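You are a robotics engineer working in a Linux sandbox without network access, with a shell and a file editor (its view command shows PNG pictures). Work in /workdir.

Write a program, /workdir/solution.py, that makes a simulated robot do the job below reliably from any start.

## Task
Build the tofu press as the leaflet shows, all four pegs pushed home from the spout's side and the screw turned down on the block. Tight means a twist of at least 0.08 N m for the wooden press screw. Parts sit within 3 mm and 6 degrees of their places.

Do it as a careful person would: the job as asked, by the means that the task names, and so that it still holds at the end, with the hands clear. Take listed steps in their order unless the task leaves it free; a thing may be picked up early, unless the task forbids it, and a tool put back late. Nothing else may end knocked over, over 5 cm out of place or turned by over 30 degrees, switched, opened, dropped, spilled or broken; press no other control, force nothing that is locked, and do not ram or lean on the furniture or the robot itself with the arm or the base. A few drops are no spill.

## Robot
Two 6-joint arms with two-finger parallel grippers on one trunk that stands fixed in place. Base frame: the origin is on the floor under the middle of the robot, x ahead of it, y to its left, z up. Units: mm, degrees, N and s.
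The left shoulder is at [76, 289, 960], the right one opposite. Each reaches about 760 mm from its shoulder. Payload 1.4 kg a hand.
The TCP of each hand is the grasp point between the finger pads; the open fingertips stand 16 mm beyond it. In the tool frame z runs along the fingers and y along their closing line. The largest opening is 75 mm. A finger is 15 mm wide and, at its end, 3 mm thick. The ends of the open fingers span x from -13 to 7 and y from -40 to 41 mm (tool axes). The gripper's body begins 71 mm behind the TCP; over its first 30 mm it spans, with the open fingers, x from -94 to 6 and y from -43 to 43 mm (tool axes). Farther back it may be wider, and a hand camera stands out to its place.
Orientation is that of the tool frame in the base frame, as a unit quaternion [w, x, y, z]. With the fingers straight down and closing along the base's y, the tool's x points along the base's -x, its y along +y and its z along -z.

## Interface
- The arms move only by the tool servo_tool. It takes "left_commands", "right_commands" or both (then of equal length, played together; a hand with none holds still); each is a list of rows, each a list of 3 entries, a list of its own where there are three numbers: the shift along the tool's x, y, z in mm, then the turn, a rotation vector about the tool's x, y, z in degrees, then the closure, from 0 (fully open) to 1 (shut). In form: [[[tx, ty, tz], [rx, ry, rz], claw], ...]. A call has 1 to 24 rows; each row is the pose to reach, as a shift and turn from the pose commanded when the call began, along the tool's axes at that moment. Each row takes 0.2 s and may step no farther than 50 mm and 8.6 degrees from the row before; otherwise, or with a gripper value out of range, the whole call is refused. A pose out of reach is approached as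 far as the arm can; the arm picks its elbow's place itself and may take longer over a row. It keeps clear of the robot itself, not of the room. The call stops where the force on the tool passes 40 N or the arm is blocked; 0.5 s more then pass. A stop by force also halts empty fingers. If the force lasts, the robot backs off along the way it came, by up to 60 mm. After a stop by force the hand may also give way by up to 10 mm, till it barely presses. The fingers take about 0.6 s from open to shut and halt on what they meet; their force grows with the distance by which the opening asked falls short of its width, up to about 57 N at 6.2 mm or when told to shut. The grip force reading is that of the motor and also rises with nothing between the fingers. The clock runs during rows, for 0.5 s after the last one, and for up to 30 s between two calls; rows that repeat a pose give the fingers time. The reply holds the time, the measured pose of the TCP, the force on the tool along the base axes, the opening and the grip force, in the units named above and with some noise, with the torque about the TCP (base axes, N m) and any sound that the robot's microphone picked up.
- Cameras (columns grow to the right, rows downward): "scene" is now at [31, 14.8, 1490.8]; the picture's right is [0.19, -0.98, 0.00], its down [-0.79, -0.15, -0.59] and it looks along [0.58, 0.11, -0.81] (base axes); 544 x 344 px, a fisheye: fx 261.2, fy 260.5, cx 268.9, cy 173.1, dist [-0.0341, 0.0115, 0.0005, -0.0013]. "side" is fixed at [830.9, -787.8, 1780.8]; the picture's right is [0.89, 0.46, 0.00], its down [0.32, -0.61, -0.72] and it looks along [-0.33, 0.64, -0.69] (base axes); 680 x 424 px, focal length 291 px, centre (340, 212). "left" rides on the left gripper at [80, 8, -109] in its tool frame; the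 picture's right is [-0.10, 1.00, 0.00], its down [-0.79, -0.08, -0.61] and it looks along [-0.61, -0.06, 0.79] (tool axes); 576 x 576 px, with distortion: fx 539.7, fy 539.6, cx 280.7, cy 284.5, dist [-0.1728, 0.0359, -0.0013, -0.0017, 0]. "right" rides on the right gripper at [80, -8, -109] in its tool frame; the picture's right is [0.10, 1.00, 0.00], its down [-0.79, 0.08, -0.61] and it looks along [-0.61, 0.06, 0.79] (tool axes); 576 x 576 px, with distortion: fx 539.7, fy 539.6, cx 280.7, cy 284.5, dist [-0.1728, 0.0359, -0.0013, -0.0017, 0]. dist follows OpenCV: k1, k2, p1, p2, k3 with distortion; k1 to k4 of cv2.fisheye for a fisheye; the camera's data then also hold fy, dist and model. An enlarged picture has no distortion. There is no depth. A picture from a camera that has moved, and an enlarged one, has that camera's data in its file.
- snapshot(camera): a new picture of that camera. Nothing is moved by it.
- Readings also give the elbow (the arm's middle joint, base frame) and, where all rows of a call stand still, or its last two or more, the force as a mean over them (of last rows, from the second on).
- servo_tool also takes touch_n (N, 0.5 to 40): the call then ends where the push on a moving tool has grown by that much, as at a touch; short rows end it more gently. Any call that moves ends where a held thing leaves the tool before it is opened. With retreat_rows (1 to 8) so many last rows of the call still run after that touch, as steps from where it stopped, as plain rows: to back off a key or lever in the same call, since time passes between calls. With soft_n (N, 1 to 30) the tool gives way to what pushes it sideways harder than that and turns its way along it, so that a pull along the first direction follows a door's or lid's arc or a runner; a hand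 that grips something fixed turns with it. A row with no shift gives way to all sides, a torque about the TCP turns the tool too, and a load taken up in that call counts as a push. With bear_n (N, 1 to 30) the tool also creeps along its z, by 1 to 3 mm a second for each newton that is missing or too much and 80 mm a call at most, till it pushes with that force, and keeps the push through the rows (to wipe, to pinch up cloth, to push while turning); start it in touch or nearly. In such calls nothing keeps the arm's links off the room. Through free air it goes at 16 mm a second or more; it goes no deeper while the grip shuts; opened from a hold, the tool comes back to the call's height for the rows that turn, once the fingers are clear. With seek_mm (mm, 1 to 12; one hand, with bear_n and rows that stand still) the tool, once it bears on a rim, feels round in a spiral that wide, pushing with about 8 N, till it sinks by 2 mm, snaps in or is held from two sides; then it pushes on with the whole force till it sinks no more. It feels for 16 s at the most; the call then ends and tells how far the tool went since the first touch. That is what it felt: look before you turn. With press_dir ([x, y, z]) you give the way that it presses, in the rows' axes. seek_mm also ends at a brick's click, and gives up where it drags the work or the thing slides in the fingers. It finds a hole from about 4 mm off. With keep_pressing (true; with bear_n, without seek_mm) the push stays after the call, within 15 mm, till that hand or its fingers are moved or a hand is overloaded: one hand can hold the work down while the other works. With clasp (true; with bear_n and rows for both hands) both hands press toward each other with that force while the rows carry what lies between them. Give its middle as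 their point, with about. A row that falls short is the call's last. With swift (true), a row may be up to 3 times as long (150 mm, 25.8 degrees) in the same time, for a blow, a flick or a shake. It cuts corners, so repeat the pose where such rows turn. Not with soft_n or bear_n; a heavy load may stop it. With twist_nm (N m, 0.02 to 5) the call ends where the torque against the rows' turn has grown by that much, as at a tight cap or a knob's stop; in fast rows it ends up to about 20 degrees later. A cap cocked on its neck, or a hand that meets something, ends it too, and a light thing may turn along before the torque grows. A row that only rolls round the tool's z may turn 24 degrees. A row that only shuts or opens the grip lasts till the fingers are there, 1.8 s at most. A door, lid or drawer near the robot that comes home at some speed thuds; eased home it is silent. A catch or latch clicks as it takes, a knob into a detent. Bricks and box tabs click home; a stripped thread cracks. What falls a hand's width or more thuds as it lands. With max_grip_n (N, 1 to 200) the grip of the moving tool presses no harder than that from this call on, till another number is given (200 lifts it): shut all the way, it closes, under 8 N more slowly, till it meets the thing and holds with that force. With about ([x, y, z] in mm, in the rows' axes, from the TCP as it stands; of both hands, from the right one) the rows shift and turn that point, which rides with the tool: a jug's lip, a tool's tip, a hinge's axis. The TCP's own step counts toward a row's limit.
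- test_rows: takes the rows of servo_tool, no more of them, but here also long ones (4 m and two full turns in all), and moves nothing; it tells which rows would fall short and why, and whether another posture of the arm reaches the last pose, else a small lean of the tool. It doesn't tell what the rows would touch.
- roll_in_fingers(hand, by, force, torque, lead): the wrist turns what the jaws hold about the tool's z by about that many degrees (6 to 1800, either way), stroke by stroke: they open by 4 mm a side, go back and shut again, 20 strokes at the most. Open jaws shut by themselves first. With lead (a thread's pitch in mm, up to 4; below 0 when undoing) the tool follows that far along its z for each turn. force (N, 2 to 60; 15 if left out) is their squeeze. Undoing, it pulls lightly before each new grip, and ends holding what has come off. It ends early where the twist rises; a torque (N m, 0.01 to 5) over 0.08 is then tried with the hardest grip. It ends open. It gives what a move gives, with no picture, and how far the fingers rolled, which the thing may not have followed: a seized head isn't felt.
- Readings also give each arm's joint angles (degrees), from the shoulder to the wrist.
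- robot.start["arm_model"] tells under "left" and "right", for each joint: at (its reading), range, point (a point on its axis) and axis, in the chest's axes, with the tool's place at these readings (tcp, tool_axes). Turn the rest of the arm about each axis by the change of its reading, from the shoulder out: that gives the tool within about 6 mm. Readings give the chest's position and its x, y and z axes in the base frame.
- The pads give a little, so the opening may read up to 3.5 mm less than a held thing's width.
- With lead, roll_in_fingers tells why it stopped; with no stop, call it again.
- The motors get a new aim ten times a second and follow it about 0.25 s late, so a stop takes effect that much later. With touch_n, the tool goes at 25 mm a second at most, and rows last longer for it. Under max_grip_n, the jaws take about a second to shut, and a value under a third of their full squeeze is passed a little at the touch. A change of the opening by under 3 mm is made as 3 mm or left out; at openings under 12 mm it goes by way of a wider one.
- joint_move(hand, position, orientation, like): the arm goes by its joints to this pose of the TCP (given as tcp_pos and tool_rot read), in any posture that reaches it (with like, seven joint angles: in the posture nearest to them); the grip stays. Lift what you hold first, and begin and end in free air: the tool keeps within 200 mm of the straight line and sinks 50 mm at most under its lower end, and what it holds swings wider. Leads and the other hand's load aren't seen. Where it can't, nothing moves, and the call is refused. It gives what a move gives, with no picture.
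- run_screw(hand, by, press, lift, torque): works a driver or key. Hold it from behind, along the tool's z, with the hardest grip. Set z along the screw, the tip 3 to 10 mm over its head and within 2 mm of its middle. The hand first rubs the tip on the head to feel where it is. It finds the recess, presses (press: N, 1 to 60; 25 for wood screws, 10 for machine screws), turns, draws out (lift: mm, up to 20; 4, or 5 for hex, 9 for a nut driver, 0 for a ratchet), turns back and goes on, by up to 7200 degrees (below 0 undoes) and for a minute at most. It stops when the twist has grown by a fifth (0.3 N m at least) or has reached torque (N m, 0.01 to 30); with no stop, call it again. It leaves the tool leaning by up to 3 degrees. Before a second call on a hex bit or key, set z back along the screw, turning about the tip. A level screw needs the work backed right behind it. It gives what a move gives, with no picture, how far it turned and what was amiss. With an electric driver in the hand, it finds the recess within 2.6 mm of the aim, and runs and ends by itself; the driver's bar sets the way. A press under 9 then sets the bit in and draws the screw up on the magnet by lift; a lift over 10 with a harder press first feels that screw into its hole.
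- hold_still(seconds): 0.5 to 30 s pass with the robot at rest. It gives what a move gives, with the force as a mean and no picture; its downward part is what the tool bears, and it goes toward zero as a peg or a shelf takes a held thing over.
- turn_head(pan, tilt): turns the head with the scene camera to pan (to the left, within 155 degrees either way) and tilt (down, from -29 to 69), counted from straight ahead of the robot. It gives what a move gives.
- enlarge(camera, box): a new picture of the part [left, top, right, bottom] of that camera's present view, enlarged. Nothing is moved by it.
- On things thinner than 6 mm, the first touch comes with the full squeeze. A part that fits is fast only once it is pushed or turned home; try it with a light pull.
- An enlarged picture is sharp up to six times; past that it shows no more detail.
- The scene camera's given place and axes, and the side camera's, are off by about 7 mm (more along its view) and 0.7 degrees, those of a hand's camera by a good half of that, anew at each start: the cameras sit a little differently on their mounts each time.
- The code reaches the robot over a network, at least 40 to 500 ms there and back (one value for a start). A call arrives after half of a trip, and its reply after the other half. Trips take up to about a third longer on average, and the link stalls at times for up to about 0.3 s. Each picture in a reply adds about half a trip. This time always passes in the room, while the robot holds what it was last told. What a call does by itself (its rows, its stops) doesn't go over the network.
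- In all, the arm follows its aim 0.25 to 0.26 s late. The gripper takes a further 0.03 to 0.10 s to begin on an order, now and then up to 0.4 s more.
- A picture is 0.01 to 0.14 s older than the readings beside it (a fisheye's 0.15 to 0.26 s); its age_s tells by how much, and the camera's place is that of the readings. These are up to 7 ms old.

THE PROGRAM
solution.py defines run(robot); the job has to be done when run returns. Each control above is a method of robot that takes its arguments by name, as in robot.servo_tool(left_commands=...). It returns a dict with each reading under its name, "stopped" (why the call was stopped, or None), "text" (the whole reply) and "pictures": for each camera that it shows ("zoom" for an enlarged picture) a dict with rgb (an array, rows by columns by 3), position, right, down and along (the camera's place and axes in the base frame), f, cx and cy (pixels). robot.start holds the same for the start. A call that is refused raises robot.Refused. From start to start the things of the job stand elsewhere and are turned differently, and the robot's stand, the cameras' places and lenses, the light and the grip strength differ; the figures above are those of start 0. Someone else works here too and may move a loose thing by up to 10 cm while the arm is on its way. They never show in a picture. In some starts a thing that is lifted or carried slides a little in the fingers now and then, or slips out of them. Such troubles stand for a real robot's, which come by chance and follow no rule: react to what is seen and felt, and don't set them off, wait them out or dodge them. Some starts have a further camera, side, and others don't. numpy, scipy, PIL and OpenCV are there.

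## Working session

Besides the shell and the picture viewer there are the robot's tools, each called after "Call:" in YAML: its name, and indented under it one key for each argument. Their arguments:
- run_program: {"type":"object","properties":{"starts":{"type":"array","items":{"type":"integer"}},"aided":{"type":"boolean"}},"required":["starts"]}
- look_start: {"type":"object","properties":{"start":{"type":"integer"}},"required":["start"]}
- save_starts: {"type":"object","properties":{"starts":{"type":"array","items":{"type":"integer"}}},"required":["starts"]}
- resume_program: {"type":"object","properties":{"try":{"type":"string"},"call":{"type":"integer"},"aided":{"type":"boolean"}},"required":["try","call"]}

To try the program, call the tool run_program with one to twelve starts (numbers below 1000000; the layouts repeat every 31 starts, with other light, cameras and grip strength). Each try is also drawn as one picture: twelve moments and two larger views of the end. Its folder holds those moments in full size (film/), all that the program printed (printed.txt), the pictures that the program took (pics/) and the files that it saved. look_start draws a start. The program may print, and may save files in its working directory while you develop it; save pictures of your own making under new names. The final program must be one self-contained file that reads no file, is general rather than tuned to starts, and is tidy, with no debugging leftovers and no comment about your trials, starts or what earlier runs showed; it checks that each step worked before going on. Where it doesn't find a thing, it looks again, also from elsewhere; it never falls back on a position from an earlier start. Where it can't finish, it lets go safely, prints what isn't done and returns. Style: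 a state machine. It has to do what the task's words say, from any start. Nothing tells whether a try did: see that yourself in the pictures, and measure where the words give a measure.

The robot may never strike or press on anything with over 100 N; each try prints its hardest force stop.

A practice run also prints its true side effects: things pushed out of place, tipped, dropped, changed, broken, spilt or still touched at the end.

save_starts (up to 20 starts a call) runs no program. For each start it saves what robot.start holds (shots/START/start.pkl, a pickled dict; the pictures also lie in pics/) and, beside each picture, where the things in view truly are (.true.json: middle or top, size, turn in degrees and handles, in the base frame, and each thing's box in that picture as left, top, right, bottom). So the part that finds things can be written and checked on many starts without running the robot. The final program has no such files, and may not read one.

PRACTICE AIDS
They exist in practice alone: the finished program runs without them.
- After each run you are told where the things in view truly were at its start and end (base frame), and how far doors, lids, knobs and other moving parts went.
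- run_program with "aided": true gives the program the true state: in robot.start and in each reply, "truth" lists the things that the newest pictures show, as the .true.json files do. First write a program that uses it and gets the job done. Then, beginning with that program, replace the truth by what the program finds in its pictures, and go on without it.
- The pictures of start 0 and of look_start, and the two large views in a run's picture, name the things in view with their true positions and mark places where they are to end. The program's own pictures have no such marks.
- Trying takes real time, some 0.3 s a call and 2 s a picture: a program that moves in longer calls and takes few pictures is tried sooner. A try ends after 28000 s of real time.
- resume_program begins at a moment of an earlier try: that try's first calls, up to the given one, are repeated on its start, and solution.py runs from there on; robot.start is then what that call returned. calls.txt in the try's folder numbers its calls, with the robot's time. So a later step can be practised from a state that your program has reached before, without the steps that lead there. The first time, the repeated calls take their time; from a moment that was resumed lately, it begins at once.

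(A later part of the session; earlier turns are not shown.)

```bash
cd /workdir; ls; wc -l src/*; cat build.sh dev.sh ft.sh
```

```text
a1.py
a2.py
a3.py
a4.py
a5.py
a6.py
a7.py
a8.py
b1.py
b2.py
body2.pkl
bp.py
build.sh
c1.py
dbg.py
dev.sh
devprog.py
e_a.py
e_b.py
e_c.py
e_d.py
e_e.py
e_f.py
e_g.py
e_h.py
e_i.py
e_j.py
e_k.py
e_l.py
e_m.py
e_n.py
e_o.py
e_p.py
ed.py
f1.py
f2.py
fake.py
fin.py
fing.pkl
fits_beam.pkl
fits_block.pkl
fits_end_board.pkl
fits_grate.pkl
fits_lid.pkl
fits_long_board.pkl
fits_peg.pkl
fits_screw.pkl
fits_upright.pkl
ft.sh
fv.py
g1.py
g2.py
g3.py
g4.py
g5.py
g6.py
g7.py
g8.py
g9.py
h1.py
h2.py
h3.py
h4.py
h5.py
h6.py
h7.py
h8.py
h9.py
i1.py
i2.py
i3.py
i4.py
i5.py
i6.py
j1.py
j2.py
j3.py
j4.py
j5.py
j6.py
k1.py
k2.py
k3.py
kin0.py
lg.py
m1.py
mkw.py
mont.py
mounts.pkl
mv.py
o1.txt
o2.txt
ov.py
p1.py
ph.py
pics
pk2png.py
prog.py
q1.py
q1a.pkl
q1b.pkl
q2.pkl
q2.py
q3.py
q4.py
q5.py
r_cross.py
rp.py
runs
s1.py
s2.py
s_bang.py
sh.py
shots
smoke.py
solution.py
src
src_bak1
src_bak2
src_bak3
src_bak4
src_bak5
src_bak6
src_bak7
st.py
start0
sv.pkl
sv0.py
sv1.py
sv2.pkl
sv2.py
t1.py
t2.py
t3.py
t4.py
t5.py
t6.py
t_cross.py
tr.py
v.sh
v1.py
v2.py
v3.py
w_66.pkl
w_71.pkl
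wi.py
wi2.py
worlds
xl.py
   239 src/10_geometry.py
   198 src/20_parts.py
   358 src/30_belief.py
   291 src/40_arm.py
   199 src/50_survey.py
   284 src/55_world.py
   406 src/60_plan.py
   373 src/70_skills.py
   202 src/80_machine.py
    22 src/e1.py
    48 src/e2.py
    68 src/e3.py
    36 src/e4.py
    38 src/e5.py
    39 src/e6.py
    21 src/e7.py
    25 src/x_base.py
   153 src/x_dev.py
    31 src/x_kin.py
    12 src/x_log.py
    21 src/x_y.py
  3064 total
#!/bin/bash
cd /workdir; cat src/[0-9]*.py > prog.py
#!/bin/bash
# dev.sh 'extra python' : builds the instrumented solution.py
cd /workdir; ./build.sh; cat prog.py src/x_dev.py > devprog.py; (cat devprog.py; echo "$1") > solution.py; python -c "import ast;ast.parse(open('solution.py').read())"
#!/bin/bash
./build.sh; export OMP_NUM_THREADS=1; timeout -s INT 500 python -u fake.py 1 3 6 7 8 9 > o1.txt 2>&1 & timeout -s INT 500 python -u fake.py 10 11 13 15 16 4 >o2.txt 2>&1; wait
cat o1.txt o2.txt | awk '/cost +[0-5]\./ && !/(upright|peg|board).*ASIDE/ {next} /RAKE right upright|Not done: screw not tight/ {next} {print}' | cut -c1-150
```

```bash
cd /workdir; cat src/60_plan*
```

```text
# ---------------------------------------------------------------- the leaflet's steps

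class Step:
    """One part's place in the press, and how it gets there.

    It enters so many mm (depth) before its seat. With a lean (degrees toward x and toward y), one corner goes
    in first, well inside the opening (inset), and is then led to the walls. Hosts are (earlier step, point):
    the place follows where those parts truly are at these points. Gates are depths at which it meets more edges;
    at the crossing, its slots meet those of its hosts.
    """

    def __init__(self, kind, at, depth, corner=(0, 0), lean=(0, 0), inset=(0, 0), hosts=(), gates=(), crossing=0, way=-EZ):
        self.kind, self.place, self.depth, self.crossing, self.way = KIND[kind], frame(at), depth, crossing, way
        self.corner, self.lean, self.inset, self.hosts, self.gates = vec(*corner), vec(*lean), vec(*inset), hosts, gates
        self.signs = list(itertools.product(*[BOTH if angle else (1,) for angle in lean]))
        self.turns = frames(np.zeros(3), about(2, np.arange(0, 360, 20))) if kind == "screw" else self.kind.turns
        self.tip, self.shorts = (vec(70, 0, 0), (0, 12, depth - 22)) if kind == "peg" else (vec(0, 0, 0), (0,))
        self.tips = np.array([self.tip + np.append(self.corner * signs, 0) for signs in itertools.product(BOTH, BOTH)])

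    def pose(self, left, signs=(1, 1), inset=0.0, lean=0.0):
        """The part's pose relative to its seat with so many mm left to go, and these shares of inset and lean."""
        toward_x, toward_y = lean * self.lean * signs
        T = turned(np.eye(4), (-toward_y, toward_x, 0), np.append(self.corner * signs, 0))
        return shifted(T, np.append(-inset * self.inset * signs, 0) - left * self.way)

    def hover(self, signs, height=4.0):
        return self.pose(self.depth + height, signs, 1, 1)

    def entry(self, signs):
        """The poses from the hover to where the part is caught in the opening."""
        if not self.lean.any():
            return [self.pose(self.depth - 6)]
        bite = max((self.corner * np.radians(self.lean))[self.lean > 0].min(), 2)
        return [self.pose(self.depth - bite - down, signs, inset, lean) for down, inset, lean in
                ((0, 1, 1), (2, -0.8, 1), (3, -0.8, 0.55), (4.5, -0.7, 0.15), (5.5, 0, 0))]


def leaflet():
    steps = [Step("long board", (x, 0, 18), 8, (6, 95), (14, 1.5), (3, 2.5)) for x in (GROOVE_X, -GROOVE_X)]
    sides = steps[:2]
    steps += [Step("end board", (0, y, 26), 60, (70, 6), (0, 12), (0, 3), crossing=30,
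                   hosts=[(side, vec(side.place[0, 3], y, 70)) for side in sides]) for y in (-SLOT_Y, SLOT_Y)]
    steps += [Step(kind, (0, 0, z), 86 - z, (39, 64), (8, 5), (3, 3)) for kind, z in (("grate", 26), ("lid", 42))]
    steps += [Step("block", (0, 0, 92), 9, hosts=[(steps[-1], vec(0, 0, 96))])]
    posts = [Step("upright", (0, y, 18), 41, (10, 17), (10, 7), (3, 3)) for y in (SOCKET_Y, -SOCKET_Y)]
    steps += posts + [Step("peg", (-40.7, y, 43), 50, gates=(39, 19), way=EX) for y in (-SOCKET_Y, SOCKET_Y)]
    beam = Step("beam", (0, 0, 127), 49, (10.7, 136.7), (10, 0), (-3, 0),
                hosts=[(post, vec(0, post.place[1, 3], 176)) for post in posts])
    steps += [beam] + [Step("peg", (-41, post.place[1, 3], 154), 39, way=EX,
                            hosts=[(post, vec(0, post.place[1, 3], 154))]) for post in posts[::-1]]
    return steps + [Step("screw", (0, 0, 130.5), 18.5, hosts=[(beam, vec(0, 0, 149))])]


STEPS = leaflet()
BLOCK_STEP = next(step for step in STEPS if step.kind.name == "block")


# ---------------------------------------------------------------- choosing grips and ways

Move = collections.namedtuple("Move", "cost arm part grip width start end signs short", defaults=[0])
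Ends = collections.namedtuple("Ends", "costs routes twins")
DOWN, FINGERTIP = np.diag([-1.0, 1, -1]), vec(-4, 0, 16)


class Planner:
    """Finds an arm and a grip that suit both where a part lies and where it is to go."""
    STANDOFF, LIFT, ROOM, RAKE, PEEK = 42.0, 24.0, 18.0, 48.0, 34.0
    AWKWARD = 9.0

    def __init__(self, world):
        self.world, self.daring = world, 0

    def free(self, arm, poses, balls, bodies, enough=8.0):
        """For some tool poses, the distance of the wrist and of balls that ride with the tool from the bodies and the table."""
        centres = np.hstack([spheres[:, :3] @ T[:, :3, :3].transpose(0, 2, 1) + T[:, None, :3, 3]
                             for T, spheres in ((poses, balls), (arm.wrist(poses), WRIST_BALLS))])
        radii = np.append(balls[:, 3], WRIST_BALLS[:, 3])
        above = centres[..., 2] - self.world.table.pose[2, 3]
        before = np.polyval(self.world.edge, centres[..., 1]) - 20 - centres[..., 0]
        table = np.where(before > 0, np.hypot(before, np.maximum(above, 0)), above) - radii
        return np.minimum(table.min(1), self.world.clearance(centres, radii, bodies, enough))

    def rate(self, arm, part, rest, routes, local, widths):
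        """Drawback, by route, twin and grip, of holding a part at rest and along a route of poses."""
        poses = rest @ local
        stations = [poses, poses @ frame((0, 0, -self.STANDOFF))] + [T @ local for route in routes for T in route]
        stations = np.array(stations)
        q, room = arm.solve(stations)
        tilt = np.degrees(np.arccos(-np.clip(stations[..., 2, 2], -1, 1)))
        costs = 0.2 * np.maximum(18 - room, 0) + 0.04 * np.maximum(tilt - 45, 0) + 0.1 * np.maximum(q[..., 0] - 55, 0)
        costs[(room < 6.5 - 1.5 * self.daring) | (tilt > 85) | (q[..., 0] > 88)] = np.inf
        owners = np.repeat(np.arange(len(routes)), [len(route) for route in routes])
        alive = np.isfinite(costs[:2].max(0)) & np.any([np.isfinite(costs[2:][owners == k].max(0)) for k in range(len(routes))], 0)
        bodies = self.world.obstacles(part)
        for index, station in enumerate(stations):
            if index == 2:
                bodies = [body for body in bodies if part not in body.chain()]
            for width in np.unique(widths):
                chosen = alive & (widths == width) & np.isfinite(costs[index])
                if chosen.any():
                    free = self.free(arm, station[chosen], hand_balls(width + 7 * (index < 2)), bodies)
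                    costs[index][chosen] += np.where(free < 0.8 - 1.5 * self.daring, np.inf, 0.5 * np.maximum(5 - free, 0))
            if index < 2:
                alive &= np.isfinite(costs[index])
        costs[:, ~alive] = np.inf
        return np.array([np.vstack([costs[:2], costs[2:][owners == k]]).max(0) for k in range(len(routes))])

    def ends(self, part, rest, routes, turns, wanted=None):
        """For each arm and grip: the least drawback, and the route and twin that have it."""
        grips, widths, _ = part.kind.grips
        costs, choices = np.full((2, len(grips)), np.inf), np.zeros((2, len(grips), 2), int)
        for k, arm in enumerate(self.world.arms):
            chosen = np.arange(len(grips)) if wanted is None else np.flatnonzero(wanted[k])
            if len(chosen):
                rated = self.rate(arm, part, rest, routes, turns[:, None] @ grips[chosen], widths[chosen])
                flat = rated.reshape(-1, len(chosen))
                costs[k, chosen], choices[k, chosen] = flat.min(0), np.transpose(np.unravel_index(flat.argmin(0), rated.shape[:2]))
        return Ends(costs, choices[..., 0], turns[choices[..., 1]])

    def resting(self, part, pose, wanted=None):
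        return self.ends(part, pose, [[shifted(pose, self.LIFT * EZ)]], part.kind.turns, wanted)

    def seated(self, part, step, seat, wanted=None, short=0):
        routes = [[seat @ T for T in [step.hover(signs, 14)] + step.entry(signs)[::4]] for signs in step.signs]
        return self.ends(part, seat @ step.pose(short), routes, step.turns, wanted)

    def _best(self, part, first, last, end=np.eye(4), signs=(None,)):
        grips, widths, drawbacks = part.kind.grips
        total = first.costs + last.costs + drawbacks + part.grudges
        k, g = np.unravel_index(total.argmin(), total.shape)
        if np.isinf(total[k, g]):
            return None
        return Move(total[k, g], self.world.arms[k], part, grips[g], widths[g], first.twins[k, g],
                    end @ last.twins[k, g], signs[last.routes[k, g]])

    def direct(self, part, step, seat, first):
        """A move straight into a seat, if there is one. A peg may be left short of it, to be pushed home."""
        moves = {short: self._best(part, first, self.seated(part, step, seat, np.isfinite(first.costs), short), signs=step.signs)
                 for short in step.shorts}
        moves = [move._replace(cost=move.cost + (short / 10) ** 2, short=short) for short, move in moves.items() if move]
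        return min(moves, key=lambda move: move.cost, default=None)

    def _handiest(self, part, stations, openings, drawbacks):
        """Among columns of tool poses near a part, the one that an empty hand reaches best: the arm and the column."""
        bodies = self.world.obstacles(part)
        free = np.min([[self.free(arm, poses, hand_balls(opening), bodies) for poses, opening in zip(stations, openings)]
                       for arm in self.world.arms], 1)
        rooms = np.array([arm.solve(stations)[1].min(0) for arm in self.world.arms])
        costs = np.where((rooms > 5) & (free > 1), 0.2 * np.maximum(22 - rooms, 0) + np.maximum(6 - free, 0) + drawbacks, np.inf)
        if np.isinf(costs.min()):
            raise Trouble(f"the {part.name} is out of reach")
        k, column = np.unravel_index(costs.argmin(), costs.shape)
        return self.world.arms[k], column

    def poke(self, peg):
        """The arm, and the tool's pose in the frame of a peg's seat, whose shut fingertips push the peg home."""
        angles = np.array(list(itertools.product(range(-45, 46, 15), (-24, -12, 0, 12, 24), (50, 60, 70, 80))))
        R = about(0, angles[:, 0]) @ about(2, angles[:, 1]) @ about(1, -angles[:, 2]) @ DOWN
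        local = frames(-R @ FINGERTIP, R)
        stations = np.array([self.world.seat(peg.step) @ frame((-back, 0, 0)) @ local for back in (0, 26, 50)])
        arm, column = self._handiest(peg, stations, (0, self.PEEK, self.PEEK), np.abs(angles - (0, 0, 72)) @ (0.01, 0.05, 0.08))
        return arm, local[column]

    def spots(self, part, R, lane, margin):
        """Some free places at which a part could be laid in this attitude, the handiest first."""
        world, kind = self.world, part.kind
        spots = np.array([(x, y, 0.0) for x in range(260, 640, 12) for y in range(-700, 701, 12)])
        reach = np.abs((kind.shape.corners - kind.centre) @ R.T).max(0)[:2] + margin
        grid = np.array([(x, y, 0) for x in np.linspace(-reach[0], reach[0], int(reach[0] / 5))
                         for y in np.linspace(-reach[1], reach[1], int(reach[1] / 5))])
        grid = grid[kind.shape.distance((grid + 3 * EZ - np.ptp(kind.shape.corners @ R[2]) / 2 * EZ) @ R + kind.centre) < margin + 2]
        spots = spots[[cv2.pointPolygonTest(world.top, (x, y), True) > reach.max() for x, y, _ in spots]]
        spots = spots[(spots[:, 1] + reach[1] < lane[0]) | (spots[:, 1] - reach[1] > lane[1]) | (spots[:, 0] - reach[0] > lane[2])]
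        ranges = np.min([np.linalg.norm(spots[:, :2] - arm.root[:2], axis=1) for arm in world.arms], 0)
        noise = world.rng.uniform(0, 160, len(spots))
        spots = spots[np.argsort(np.abs(ranges - 360) + 0.3 * np.linalg.norm((spots - part.middle)[:, :2], axis=1) + noise)]
        spots[:, 2] = world.level(spots)
        spots = spots[np.ptp(world.level((spots[:, None] + grid).reshape(-1, 3)).reshape(len(spots), -1), axis=1) < 1]
        for height in (2.5, 12):
            if len(spots):
                spots = spots[world.clearance(spots[:, None] + grid + height * EZ, np.zeros(1), world.obstacles(part), 3) > 2]
        return spots[np.unique(np.int32(np.linspace(0, 1, 16) ** 2 * (len(spots) - 1)))] if len(spots) else spots

    def places(self, part, lane, margin):
        """Free poses in which a part could be laid down, in rounds over its steady attitudes, the handiest first.

        An end board that has fallen flat can only be righted by way of standing it on end.
        """
        attitudes = [R for R in part.kind.attitudes if part.kind.steady(R)]
        if part.name == "end board" and abs(part.world()[2, 1]) > 0.7 and not part.carried:
            attitudes = attitudes[::4] + list(about(2, np.arange(0, 360, 20)) @ about(1, 90))
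        attitudes = attitudes[::len(attitudes) // 24 + 1]
        for spots in itertools.zip_longest(*[self.spots(part, R, lane, margin) for R in attitudes]):
            yield [part.kind.resting(R, spot) for R, spot in zip(attitudes, spots) if spot is not None]

    def stopover(self, part, onward, lane, first, limit=np.inf):
        """A move to a free place from which one of the onward grips can take the part, with less drawback than a limit."""
        wanted, found = np.isfinite(first.costs) | (onward + part.kind.grips[2] < limit), []
        for margin in (15, 7):
            for poses in self.places(part, lane, margin):
                for pose in poses:
                    there = self.resting(part, pose, wanted)
                    move = self._best(part, first, there, pose)
                    later = (there.costs + onward + part.kind.grips[2] + part.grudges).min()
                    if move and later < limit:
                        found.append(move._replace(cost=move.cost + later))
                if len(found) > 5 and min(move.cost for move in found) < 8 + len(found) / 10:
                    break
            if found:
                return min(found, key=lambda move: move.cost)
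        return None

    def relay(self, part, onward, lane):
        """For each arm and grip, the least drawback of laying a part where one of the onward grips can take it."""
        theres = [self.resting(part, pose).costs for poses in self.places(part, lane, 15) for pose in poses]
        return np.min([there + (there + onward + part.kind.grips[2]).min() for there in theres] + [onward], 0)

    def aside(self, move):
        """A move that lays a part down with the grip that holds it now."""
        grips = move.part.kind.grips[0]
        costs = np.full((2, len(grips)), np.inf)
        costs[self.world.arms.index(move.arm), (grips == move.grip).all((1, 2))] = 0
        first = Ends(costs, np.zeros(costs.shape, int), np.broadcast_to(np.eye(4), costs.shape + (4, 4)))
        return self.stopover(move.part, costs, self.lane(), first)

    @staticmethod
    def resent(move):
        """Make the grips that are like a failed one less welcome."""
        grips, widths, _ = move.part.kind.grips
        move.part.grudges = move.part.grudges + 2.5 * (widths == move.width) * (grips[:, :3, 2] @ move.grip[:3, 2] > 0.9)

    def rests(self, part):
        """The part as it lies; and a standing board rocked toward the robot, as the fingers will rock it."""
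        T = part.world()
        if part.name not in ("long board", "end board") or T[2, 2] < 0.9 or part.parent is not self.world.table:
            return [T]
        axis = T[:3, 1] if part.name == "long board" else T[:3, 0]
        return [T, turned(T, -9 * axis * np.sign(axis[1]), T[:3, 3] + 7 * EZ)]

    def starts(self, part):
        """How each grip could take a part from where it is."""
        for rest in self.rests(part):
            first = self.resting(part, rest)
            if np.isfinite(first.costs).any():
                break
        return first._replace(twins=inverse(part.world()) @ rest @ first.twins)

    def toward(self, parts, step, berth=None):
        """The next move that brings one of some like parts nearer to a step's place, and the step if that move completes it."""
        seat, firsts = self.world.seat(step, berth), {part: self.starts(part) for part in parts}
        parts = sorted((part for part in parts if np.isfinite(firsts[part].costs).any()), key=lambda part: part.middle[0])
        moves = [self.direct(part, step, seat, firsts[part]) for part in parts if berth is None]
        move = min(filter(None, moves), key=lambda move: move.cost + 0.02 * move.part.middle[0], default=None)
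        if parts and (move is None or move.cost > self.AWKWARD):
            onward = np.min([self.seated(parts[0], step, seat, None, short).costs + (short / 10) ** 2 for short in step.shorts], 0)
            lane, limit = self.lane(berth), move.cost - 2.5 if move else np.inf
            for twice, part in [(False, move.part)] if move else itertools.product((False, True), parts):
                detour = self.stopover(part, self.relay(part, onward, lane) if twice else onward, lane, firsts[part], limit)
                if detour:
                    return detour, None
        return move, step

    def away(self, part, berth):
        """A move that takes a loose part out of the way, to where it can be taken for its step."""
        step = next(step for step in STEPS if step.kind is part.kind and not self.world.holder(step))
        return self.toward([part], step, berth)[0]

    def lane(self, berth=None):
        """What is to stay free for the base: from y to y, and up to which x."""
        x, y = np.array([T[:2, 3] for T in (self.world.base.world(), berth) if T is not None]).T
        return y.min() - 172, y.max() + 172, x.max() + 100

    def berth(self):
        """Where the base is to stand so that an arm reaches all of the press; None if it stands well."""
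        world, now = self.world, self.world.base.world()

        def stretch(T):
            return min(length((T[:3, 3] - arm.root)[:2]) for arm in world.arms)

        poses = []
        for y in now[1, 3] + np.arange(-60, 61, 5):
            yaw = np.mean([heading(tray.world()[:3, 0]) for tray in world.trays])
            poses.append(frame((max(np.polyval(world.edge, y) + 100, 462), y, now[2, 3]), turn(yaw * EZ)))
        balls = world.base.kind.balls
        free = world.clearance(np.array([carry(T, balls[:, :3]) for T in poses]), balls[:, 3], world.trays)
        costs = [5 * max(14 - room, 0) + 0.3 * abs(T[1, 3] - now[1, 3]) + max(stretch(T) - 470, 0) for T, room in zip(poses, free)]
        best = poses[np.argmin(costs)]
        leeway = 30 if world.holder(STEPS[0]) else 17
        good = max(abs(now[0, 3] - best[0, 3]), stretch(now) - max(stretch(best), 470), 1.5 * abs(gap(now, best)[1][2])) < leeway
        return None if good else best

    def blockers(self, berth):
        """Loose parts in the way of the base and of the hand that draws it, the nearest to the robot first."""
        world = self.world
        sweep = Shape("honey", add=[box((-170, 85), 155, (0, 60))])
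        ghosts = [Fixture(sweep, world.table, inverse(world.table.pose) @ between(world.base.world(), berth, share))
                  for share in np.linspace(0, 1.08, 6)]
        return sorted((part for part in world.lying() if world.spacing(part, part.world(), ghosts) < 8), key=lambda part: part.middle[0])

    def neighbours(self, part):
        """Loose parts that crowd a part, the closest first."""
        spacings = {other: self.world.spacing(other, other.world(), [part]) for other in self.world.lying() if other is not part}
        return sorted((other for other in spacings if spacings[other] < 19), key=spacings.get)

    def haul(self, berth):
        base = self.world.base
        route = [between(base.world(), berth, share) for share in (0.5, 1)]
        first = self.ends(base, base.world(), [route + [berth @ frame((-35, 0, 0))]], base.kind.turns)
        return self._best(base, first, first, berth)

    def hook(self, part):
        """The arm and the tool's pose with which to rake a part nearer, and by how much."""
        world, T, best = self.world, part.world(), (0, None)
        if len(self.rests(part)) > 1 or np.isfinite(self.resting(part, T).costs).any():
            return None
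        for arm, axis, tilt in itertools.product(world.arms, [a for a in range(3) if abs(T[2, a]) < 0.5], range(25, 56, 5)):
            toward = unit((arm.root - part.middle) * (1, 1, 0))
            inward = unit(T[:3, axis] * (1, 1, 0)) * np.sign(T[:3, axis] @ toward)
            offsets = carry(T, part.shape.corners) - part.middle
            edge = part.middle + inward * (offsets @ inward).min() + offsets[:, 2].max() * EZ
            R = turn(heading(-inward) * EZ) @ turn(-tilt * EY) @ DOWN
            pose = frame(edge - 5 * inward - R @ vec(7, 0, 16 - 11 / np.cos(np.radians(tilt))), R)
            ghost = np.array([carry(shifted(T, d * inward), part.kind.balls[:, :3]) for d in range(10, 111, 10)])
            others = [body for body in world.obstacles(part) if body not in world.trays]
            inland = (ghost[..., 0] - np.polyval(world.edge, ghost[..., 1])).min(1) > 40
            tools = np.array([shifted(pose, d * inward) for d in range(0, 111, 10)])
            free = self.free(arm, tools, hand_balls(self.RAKE), world.obstacles(part))
            clear = inland & (world.clearance(ghost, part.kind.balls[:, 3], others) > 9) & (free[1:] > min(free[0], 0) - 1)
            pull = 10 * np.argmin(np.append(clear, False))
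            room = arm.solve(np.array([pose, shifted(pose, 40 * EZ), shifted(pose, pull * inward)]))[1].min()
            fits = room > 8 and free[0] > -2 - 1.5 * self.daring
            worth = (inward @ toward) * pull * fits * (1 - tilt / 200 + min(free[0], 5) / 20)
            if worth > max(best[0], 15):
                best = worth, (arm, part, pose, (pull + 6) * inward)
        return best[1]

    def stroke(self, screw):
        """The grip from which the screw can be turned the farthest; the move's end is that turn in degrees."""
        grips, widths, drawbacks = screw.kind.grips
        sweeps, T, moves = np.arange(0, 151, 10), screw.world(), []
        for arm in self.world.arms:
            routes = [[turned(T, -sweep * EZ)] for sweep in sweeps]
            costs = np.maximum.accumulate(self.rate(arm, screw, T, routes, screw.kind.turns[:, None] @ grips, widths))
            costs += drawbacks + screw.grudges + 1.5 * arm.parked - sweeps[:, None, None] / 18
            s, t, g = np.unravel_index(costs.argmin(), costs.shape)
            moves.append(Move(costs[s, t, g], arm, screw, grips[g], widths[g], screw.kind.turns[t], sweeps[s], None))
        move = min(moves, key=lambda move: move.cost)
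        if np.isinf(move.cost) or move.end < 20:
            raise Trouble("the screw is out of reach")
        return move

    def opening(self, move, pose, slack=0.0):
        """The opening that leaves the fingers the most room at a tool pose; behind their tips they may do with less."""
        world, gaps = self.world, np.arange(3.0, 10.1)
        stations = np.array([pose @ frame((0, 0, -back)) for back in (0, 8, 16, 25)])
        bodies = world.obstacles(move.part) + [Fixture(move.part.shape, world.table, inverse(world.table.pose) @ pose @ inverse(move.grip))]
        hands = [hand_balls(move.width + 2 * g) for g in gaps]
        free = [self.free(move.arm, stations, balls - np.outer(balls[:, 2] < 8, (0, 0, 0, slack)), bodies, 12).min()
                for balls in hands]
        return min(move.width + 2 * gaps[np.argmax(free + 0.15 * gaps)], Arm.OPEN)

    @staticmethod
    def brink(move):
        """How far back from its grip the tool is when the fingertips are just short of the part."""
        backs = np.arange(0, Planner.STANDOFF)
        tips = [vec(x, 0, 16 - back) for back in backs for x in (-5, 7)]
        return backs[np.flatnonzero(move.part.shape.distance(carry(move.grip, np.array(tips))) < 4).max() // 2] + 1

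    def _raised(self, arm, q, height):
        """The posture with the tool higher, and drawn in as far as the arm needs."""
        T = shifted(arm.forward(q), height * EZ)
        inward = unit((arm.root - T[:3, 3]) * (1, 1, 0))
        postures, room = arm.solve(np.array([shifted(T, inward * d) for d in range(0, 200, 8)]))
        return postures[np.argmax(room > 4)] if height and room.max() > 4 else q

    def way(self, arm, goal, opening):
        """Postures (raised, maybe drawn back, raised over the goal, the goal) that lead there without touching anything."""
        first, later = (hand_balls(round(width)) for width in (arm.width, arm.width if arm.held else opening))
        if arm.held:
            first = later = np.vstack([first, np.c_[carry(arm.held.pose, arm.held.kind.balls[:, :3]), arm.held.kind.balls[:, 3]]])
        bodies, heights = self.world.obstacles(arm.held), (0, 20, 45, 75, 110, 160, 220)

        def free(start, end, balls):
            return self.free(arm, arm.forward(np.array([start] + arm.spaced(start, [end], 18, 7))), balls, bodies, self.ROOM + 2)

        ups, costs = [[self._raised(arm, q, h) for h in heights] for q in (arm.q, goal)], []
        for q, raised, balls in zip((arm.q, goal), ups, (first, later)):
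            rooms = [free(q, up, balls) for up in raised]
            costs.append([h + 60 * max(min(room[0], self.ROOM) - 2.5 - room.min(), 0) for h, room in zip(heights, rooms)])
        best, balls = (np.inf,), first if later is first else np.vstack([first, later])
        for i, j in sorted(itertools.product(range(len(heights)), repeat=2), key=lambda pair: costs[0][pair[0]] + costs[1][pair[1]]):
            if costs[0][i] + costs[1][j] >= best[0]:
                break
            room = free(ups[0][i], ups[1][j], balls).min()
            best = min(best, (costs[0][i] + costs[1][j] + 30 * max(self.ROOM - room, 0), i, j, room))
        a, b, room = ups[0][best[1]], ups[1][best[2]], best[3]
        corners = [a, b, goal]
        for back, share in itertools.product((10, 20, 32), (0.5, 0.85, 0.15)):
            via = a + share * (b - a) - vec(0, back, 0, 0, 0, 0)
            if room < 10 and min(arm.linkage.room(via), arm.off_trunk(via)) > 3:
                detour = min(free(a, via, balls).min(), free(via, b, balls).min())
                if detour > room + 1:
                    room, corners = detour, [a, via, b, goal]
        return corners
```

```bash
cd /workdir; cat src/70_skills.py
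```

```text
# ---------------------------------------------------------------- handling the parts

def wound(T, angle):
    """The screw's pose after a clockwise turn."""
    return shifted(turned(T, -angle * EZ), -angle * PITCH / 360 * EZ)


class Hands:
    """What the arms can do: go somewhere, take hold, fit a part, let go."""
    TIGHT_LAG = 2.2

    def __init__(self, world):
        self.world, self.planner = world, Planner(world)

    def travel(self, arm, goal, opening):
        """Go through free air to a posture, slowing down at each corner of the way; the fingers move once they are clear."""
        path, last = [], arm.q
        for k, corner in enumerate(self.planner.way(arm, goal, opening)):
            if np.abs(corner - last).max() > 0.1:
                count = int(1.25 * len(arm.spaced(last, [corner], 44, 7.6))) + 2
                share = np.arange(1, count + 1) / count
                path += list(last + (corner - last) * (share - np.sin(2 * np.pi * share) / 4 / np.pi)[:, None])
            last = corner
            if k == 0 and not arm.held and abs(opening - arm.width) > 2:
                arm.follow(path)
                path, arm.claw = [], 1 - opening / arm.OPEN
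        arm.follow(path)
        if arm.held:
            self.check_hold(arm)
            arm.held.shake([1.5, 0.1, 1.5, 0.2, 2.5, 0.2])

    def park(self, arm):
        if not arm.parked:
            self.travel(arm, arm.parking, arm.width)

    def clear(self, arm):
        """Let go of anything between the fingers, draw them back and park."""
        if not arm.parked:
            arm.ease()
            arm.held = None
            if arm.claw == 1 and arm.width > 3:
                arm.jaws(arm.width + 14)
            arm.glide([arm.pose @ frame((0, 0, -Planner.STANDOFF))], 8, free=False)
            self.park(arm)

    def go(self, arm, pose, opening=0.0):
        """Bring the tool to a pose, with the other arm out of the way."""
        goal, room = arm.solve(pose)
        if room < -3:
            raise Trouble(f"the {arm.name} arm does not reach")
        for other in self.world.arms:
            if other is not arm:
                self.park(other)
        self.travel(arm, goal, opening)

    def check_hold(self, arm):
        if arm.width < arm.span - 2.5:
            raise Trouble(f"the {arm.held.name} has slipped out of the {arm.name} hand")

    def confirm(self, arm, part):
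        """Look at a part with a hand; if that does not bear it out, or the base where it shows, with the head as well."""
        world = self.world
        scores = {world.base: 1, part: 0, **world.look(arm, watch=[part])}
        for body in dict.fromkeys([part, world.base]):
            if scores[body] < body.least and world.look(None, body.middle, watch=[body]).get(body, 0) < body.least:
                raise Trouble(f"the {body.name} is not where it was expected")
        return scores

    def take(self, move):
        """Put the open fingers around a part, as it is seen from near by, and shut them on it.

        Tells whether it did; it does not if the part turns out to lie otherwise than the plan had it.
        """
        arm, part = move.arm, move.part
        if part.parent is self.world.table:
            part.shake([1.5, 1.5, 0, 0, 0, 1.5])
        offset, planned = move.start @ move.grip, carry(part.world(), part.kind.probes)

        def tool(back=0.0):
            return part.world() @ offset @ frame((0, 0, -back))

        opening, brink = self.planner.opening(move, tool(), 3.5), self.planner.brink(move)
        self.go(arm, tool(Planner.STANDOFF), opening)
        self.confirm(arm, part)
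        if np.abs(carry(part.world(), part.kind.probes) - planned).max() > 9:
            return False
        arm.glide([tool(brink)], 5)
        self.confirm(arm, part)
        arm.settle(tool(brink), vec(3, 3, 3) - 1.8 * np.abs(tool()[:3, 1]), 3)
        for back in np.linspace(brink, 0, 2 + (opening < move.width + 15))[1:]:
            arm.glide([tool(back)], 6)
            short = length(gap(tool(back), arm.pose)[0])
            if short > np.clip(brink - back - 9, 6, 10):
                raise Trouble(f"the {arm.name} hand has met something on its way to the {part.name}")
        arm.settle(tool(0 if short < 6 else short + 1), 2.2, 2)
        arm.jaws(0)
        if not -5 < arm.width - move.width < 2.5:
            arm.jaws(opening)
            raise Trouble(f"the {arm.name} hand has missed the {part.name}")
        arm.span = arm.width
        if part.parent is self.world.table and part is not self.world.base:
            seen = inverse(arm.pose) @ tool()
            pinched = frame(seen[:3, 3] * (1, 0, 1), turn(turn_of(seen) * EY))
            part.put(arm.pose @ pinched @ inverse(move.grip), [1.2, 0.25, max(short - 3, 1.2), 0.5, 2, 0.5], arm.hand, np.zeros(3))
            arm.held, part.origin = part, part.world()
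        return True

    def lift(self, arm, height=Planner.LIFT):
        arm.load = arm.held.kind.weight
        arm.glide([shifted(arm.pose, height * EZ)], 6)
        self.check_hold(arm)
        self.confirm(arm, arm.held)

    def let_go(self, move):
        """Open the fingers and draw them back the way they point."""
        arm = move.arm
        arm.ease()
        arm.held = None
        arm.jaws(self.planner.opening(move, arm.pose))
        arm.glide([arm.pose @ frame((0, 0, -Planner.STANDOFF))], 8, free=False)

    def lay_down(self, move):
        arm, part = move.arm, move.part

        def tool(height):
            return shifted(move.end, height * EZ) @ inverse(part.pose)

        self.go(arm, tool(Planner.LIFT))
        self.confirm(arm, part)
        arm.glide([tool(5)], 6)
        arm.glide([tool(-2.5)], 2.5, free=False)
        if (arm.pose - tool(0))[2, 3] > 8:
            raise Trouble(f"something lies where the {part.name} was to be laid")
        self.world.lay(part, part.world(), 2, 2)
        self.let_go(move)
        self.confirm(arm, part)

    def drag(self, move):
        """Slide the base, held by a socket, over the table."""
        arm, base = move.arm, self.world.base
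        offset = inverse(arm.pose) @ base.world()
        for _ in range(3):
            shift, rot = gap(base.world(), move.end)
            if length(shift[:2]) < 15 and abs(rot[2]) < 7:
                break
            weight = BASE_WEIGHT + sum(part.kind.weight for part in self.world.parts if part.parent is base)
            arm.glide([move.end @ inverse(offset)], 9, push=(0.68 * weight * unit(shift * (1, 1, 0)), offset[:3, 3]), free=False)
            self.world.lay(base, arm.pose @ offset, 4, 3)
        self.let_go(move)
        self.confirm(arm, base)

    def rake(self, arm, part, pose, pull):
        """Hook the open fingers behind a part that is too far to be gripped, and draw it nearer."""
        def tool(height):
            return shifted(part.world() @ offset, height * EZ)

        offset = inverse(part.world()) @ pose
        self.go(arm, tool(40), Planner.RAKE)
        self.confirm(arm, part)
        arm.glide([tool(24)], 5)
        arm.settle(tool(24), 2.0, 2)
        arm.glide([tool(0)], 6)
        start = arm.pose
        arm.glide([shifted(tool(0), pull)], 9, push=(0.8 * unit(pull), vec(0, 0, 12)), free=False)
        moved = (arm.pose[:3, 3] - start[:3, 3]) * (1, 1, 0)
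        self.world.lay(part, shifted(part.world(), moved - 8 * unit(pull)), 5, 5)
        arm.glide([shifted(arm.pose, 4 * EZ - 6 * unit(pull)), shifted(arm.pose, 45 * EZ)], 8)
        self.confirm(arm, part)

    def push_home(self, peg):
        """Push a peg that is caught in its hole with the shut fingertips, ever harder, until its head is home."""
        world = self.world
        arm, local = self.planner.poke(peg)

        def tool(back):
            return world.seat(peg.step) @ frame((-back, 0, 0)) @ local

        def left():
            return -(inverse(world.seat(peg.step)) @ arm.pose @ inverse(local))[0, 3]

        self.go(arm, tool(world.left(peg) + 26), Planner.PEEK)
        self.confirm(arm, peg)
        arm.jaws(0)
        arm.glide([tool(world.left(peg) + 7)], 5)
        arm.settle(tool(world.left(peg) + 7), 2.0, 3, FINGERTIP[None])
        for force in (1, 3, 6, 9):
            arm.glide([tool(-1.5)], 4, push=(force * world.seat(peg.step)[:3, 0], FINGERTIP), free=False)
            if left() < 0.8 and force > 1:
                break
        rest = np.clip(left(), 0, max(world.left(peg), 0))
        peg.put(world.seat(peg.step) @ peg.step.pose(rest) @ peg.twin, [1.5, 0.4, 0.4, 0.5, 0.5, 0.5], world.base)
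        world.base.shake([1.5, 0.7, 0, 0, 0, 0.4])
        arm.glide([tool(rest + 26)], 6, free=False)
        arm.jaws(Planner.PEEK)
        self.confirm(arm, peg)

    def twist(self, move):
        """Turn the screw on by the wrist, in ever smaller steps as it nears the block. Tells whether it is tight.

        The wrist is a soft spring: once the screw stands, the tool lags behind its aim.
        """
        arm, screw, least = move.arm, move.part, self.TIGHT_LAG + 1
        grip, done, stands = inverse(screw.world()) @ arm.pose, 0.0, 0
        while stands < 2 and (stands or done < move.end - least):
            room = self.world.headroom() - done * PITCH / 360
            goal = done + (least if stands else max(min(25 * (room - 1.8), move.end - done), least))
            angles = np.linspace(done, goal, int((goal - done) / 15) + 2)[1:]
            arm.glide([wound(screw.world(), angle) @ grip for angle in angles], 11, push=(-0.5 * EZ, np.zeros(3)), free=False,
                      twist_nm=0.6 if goal - done > 2 * least else 5)
            done = -gap(screw.world() @ grip, arm.pose)[1][2]
            stands = stands + 1 if goal - done > self.TIGHT_LAG else 0
        screw.put(wound(screw.world(), done), [0.5, 0.5, 0.15, 0.5, 0.5, 3], self.world.base)
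        self.let_go(move)
        self.confirm(arm, screw)
        return stands > 0


class Fitting:
    """Brings a held part into its seat."""

    def __init__(self, hands, move, step):
        self.hands, self.world, self.move, self.step = hands, hands.world, move, step
        self.arm, self.part = move.arm, move.part
        self.signs, self.upset, self.lead = move.signs, False, np.zeros(3)

    def tool(self, relative):
        """The tool's pose that puts the part in a pose relative to its seat."""
        return self.world.seat(self.step) @ relative @ self.move.end @ inverse(self.part.pose)

    def relative(self):
        return inverse(self.world.seat(self.step)) @ self.part.world() @ inverse(self.move.end)

    def left(self):
        """How far the hindmost of the part's leading corners is from home."""
        return ((self.step.tips - carry(self.relative(), self.step.tips)) @ self.step.way).max()

    def strayed(self):
        """How far the part's leading corners are to the side of their way."""
        return (carry(self.relative(), self.step.tips) - self.step.tips) * (1 - np.abs(self.step.way))

    def beside(self):
        """Whether the part is beside its way rather than in it."""
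        return np.abs(self.strayed()).max() > 7

    def tips(self):
        """The part's leading corners in the tool's frame."""
        return carry(self.part.pose @ inverse(self.move.end), self.step.tips)

    def observe(self):
        """Look from two sides, and note whether a part that is to take this one has been upset."""
        scores = self.hands.confirm(self.arm, self.part)
        self.upset = any(scores.get(self.world.holder(host), 1) < 0.25 for host, _ in self.step.hosts)
        self.world.look(None, carry(self.arm.pose, self.tips().mean(0)))

    def align(self):
        """Hover before the opening, and check that the arm reaches all the way with the part as it is now held."""
        step, arm, hover = self.step, self.arm, shifted(self.step.hover(self.signs), self.lead)
        arm.glide([self.tool(hover)], 4)
        self.observe()
        route = np.array([self.tool(pose) for pose in step.entry(self.signs) + [step.pose(self.move.short)]])
        if arm.solve(route)[1].min() < 3 - 1.5 * self.hands.planner.daring:
            raise Trouble(f"the {self.part.name} has shifted in the fingers")
        arm.settle(self.tool(hover), 1.6 + 1.2 * np.abs(step.way), 4, self.tips())

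    def enter(self):
        self.arm.glide([self.tool(shifted(pose, self.lead)) for pose in self.step.entry(self.signs)], 2.5, free=False)

    def press(self, poses, force, pace=5.0):
        way = self.world.seat(self.step)[:3, :3] @ self.step.way
        self.arm.glide([self.tool(pose) for pose in poses], pace, push=(force * way, self.tips().mean(0)), free=False)
        self.hands.check_hold(self.arm)

    def wiggle(self, left, size):
        """Poses that circle and rock about the part's way."""
        first, second = np.roll(np.abs(self.step.way), 1), np.roll(np.abs(self.step.way), 2)
        reach = max(self.step.corner.max(), 25)
        return [shifted(turned(self.step.pose(left), 40 * size / reach * np.sin(2 * angle) * self.step.way, self.step.tip),
                        size * (np.cos(angle) * first + np.sin(angle) * second))
                for angle in np.linspace(0, 2 * np.pi, 9)] + [self.step.pose(left)]

    def drift(self):
        """The way that the soft arm goes sideways, in the seat's axes, for each mm that a straight push moves the part."""
        arm, point, axes = self.arm, self.tips().mean(0), self.world.seat(self.step)[:3, :3]
        pushed = arm.q + arm.give(arm.q, axes @ self.step.way, point)
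        moved = (carry(arm.forward(pushed), point) - carry(arm.forward(arm.q), point)) @ axes
        return moved / (moved @ self.step.way) - self.step.way

    def cross(self):
        """Set the part down on the slots' edges, a little to one side and the other, until it passes. Tells whether it did.

        It bears straight down on them, since the least drag tips the boards over.
        """
        step, drift, flat = self.step, self.drift(), vec(1, 0.5, 0)
        error = 0.7 * flat * self.relative()[:3, 3]
        for peck, side in enumerate((0, 0, -1, 1, -1.8, 1.8, -0.5, 0.5, -2.6, 2.6, -3.4, 3.4, -4.2, 4.2, -5, 5)):
            spot = vec(side, self.world.rng.normal(0, 0.4), 0)
            poses = [shifted(step.pose(step.crossing - down), spot - error + drift * np.clip(down - 0.5, 0, 6))
                     for down in (-4, -3, 0.5, 6.5, 11)]
            self.press(poses[:-1], 0, 3)
            if self.left() < step.crossing - 3.5:
                self.press(poses[-1:], 0, 3)
                if self.left() < step.crossing - 7.5:
                    return True
            else:
                error = np.clip(error + 0.6 * flat * (self.relative()[:3, 3] - spot), -4, 4)
            if peck % 4 == 3:
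                self.review()
                if self.upset:
                    break
        return False

    def review(self):
        """Look again after the part has met with resistance."""
        self.part.shake([0.5, 0.1, 0.5, 0.3, 1, 0.3])
        self.world.base.shake([0.4, 0.4, 0, 0, 0, 0.15])
        self.observe()

    def descend(self, end, last_push):
        """Go on in stages until so many mm are left; where the part sticks, wiggle and push harder. Tells whether it got there."""
        step = self.step
        stalls, stage, best = 0, 9, self.left()
        for _ in range(20):
            before = self.left()
            gate = max([gate for gate in step.gates if gate < before + 4], default=-np.inf)
            goal = max(before - stage, end - 1, gate - 6)
            if stalls:
                self.press(self.wiggle(max(before - 3, end - 1), 1.5 + min(stalls, 3)), 0.6 + stalls, 3)
            else:
                self.press([step.pose(goal)], last_push * (goal < end))
            free = best - self.left() > (2.5 if stalls else max(0.6 * (before - goal), 2.5))
            stalls, stage, best = 0 if free else stalls + 1, 18 if free and not stalls else 9, min(best, self.left())
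            if stalls % 2 or self.left() < end + 3:
                self.review()
                if self.beside() or self.left() < end + 2.4 + (1.1 if step.crossing else 0.3) * stalls:
                    return not self.beside()
                best = max(best, self.left() - 1)
            if stalls >= (3 if self.upset or best > step.depth - 3 else 5):
                break
        return self.part.name == "peg" and self.left() < step.shorts[-1] + 4

    def withdraw(self):
        """Draw the part back out. A tip that has slid off to one side will start from the other."""
        if self.beside() and not self.step.lean.any():
            self.lead = np.clip(self.lead - 0.25 * self.strayed().mean(0), -4, 4)
        back = max(self.step.depth + 3 - self.left(), 0)
        start = self.relative() if self.beside() else self.step.pose(self.left())
        self.arm.glide([self.tool(shifted(start, -back * self.step.way))], 5, free=False)

    def attempt(self):
        """One try from the hover; the part is drawn back out unless it got home."""
        home = False
        self.align()
        try:
            self.enter()
            if not self.step.crossing or self.descend(self.step.crossing + 5, 0) and self.cross():
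                home = self.descend(self.move.short, 1)
        finally:
            if not home:
                self.withdraw()
        return home

    def run(self):
        self.hands.go(self.arm, self.tool(self.step.hover(self.signs, 14)))
        self.hands.confirm(self.arm, self.part)
        if not any(self.attempt() for _ in range(4) if not self.upset):
            raise Trouble(f"the {self.part.name} does not go in")
        home = self.world.seat(self.step) @ self.step.pose(max(self.left(), 0) * (self.part.name == "peg")) @ self.move.end
        self.part.put(between(self.part.world(), home, 0.7), [0.6, 0.6, 0.8, 0.5, 0.5, 0.5], self.world.base)
        self.part.step, self.part.twin, self.part.grudges = self.step, self.move.end, 0.0
        self.hands.let_go(self.move)
        self.hands.confirm(self.arm, self.part)
```

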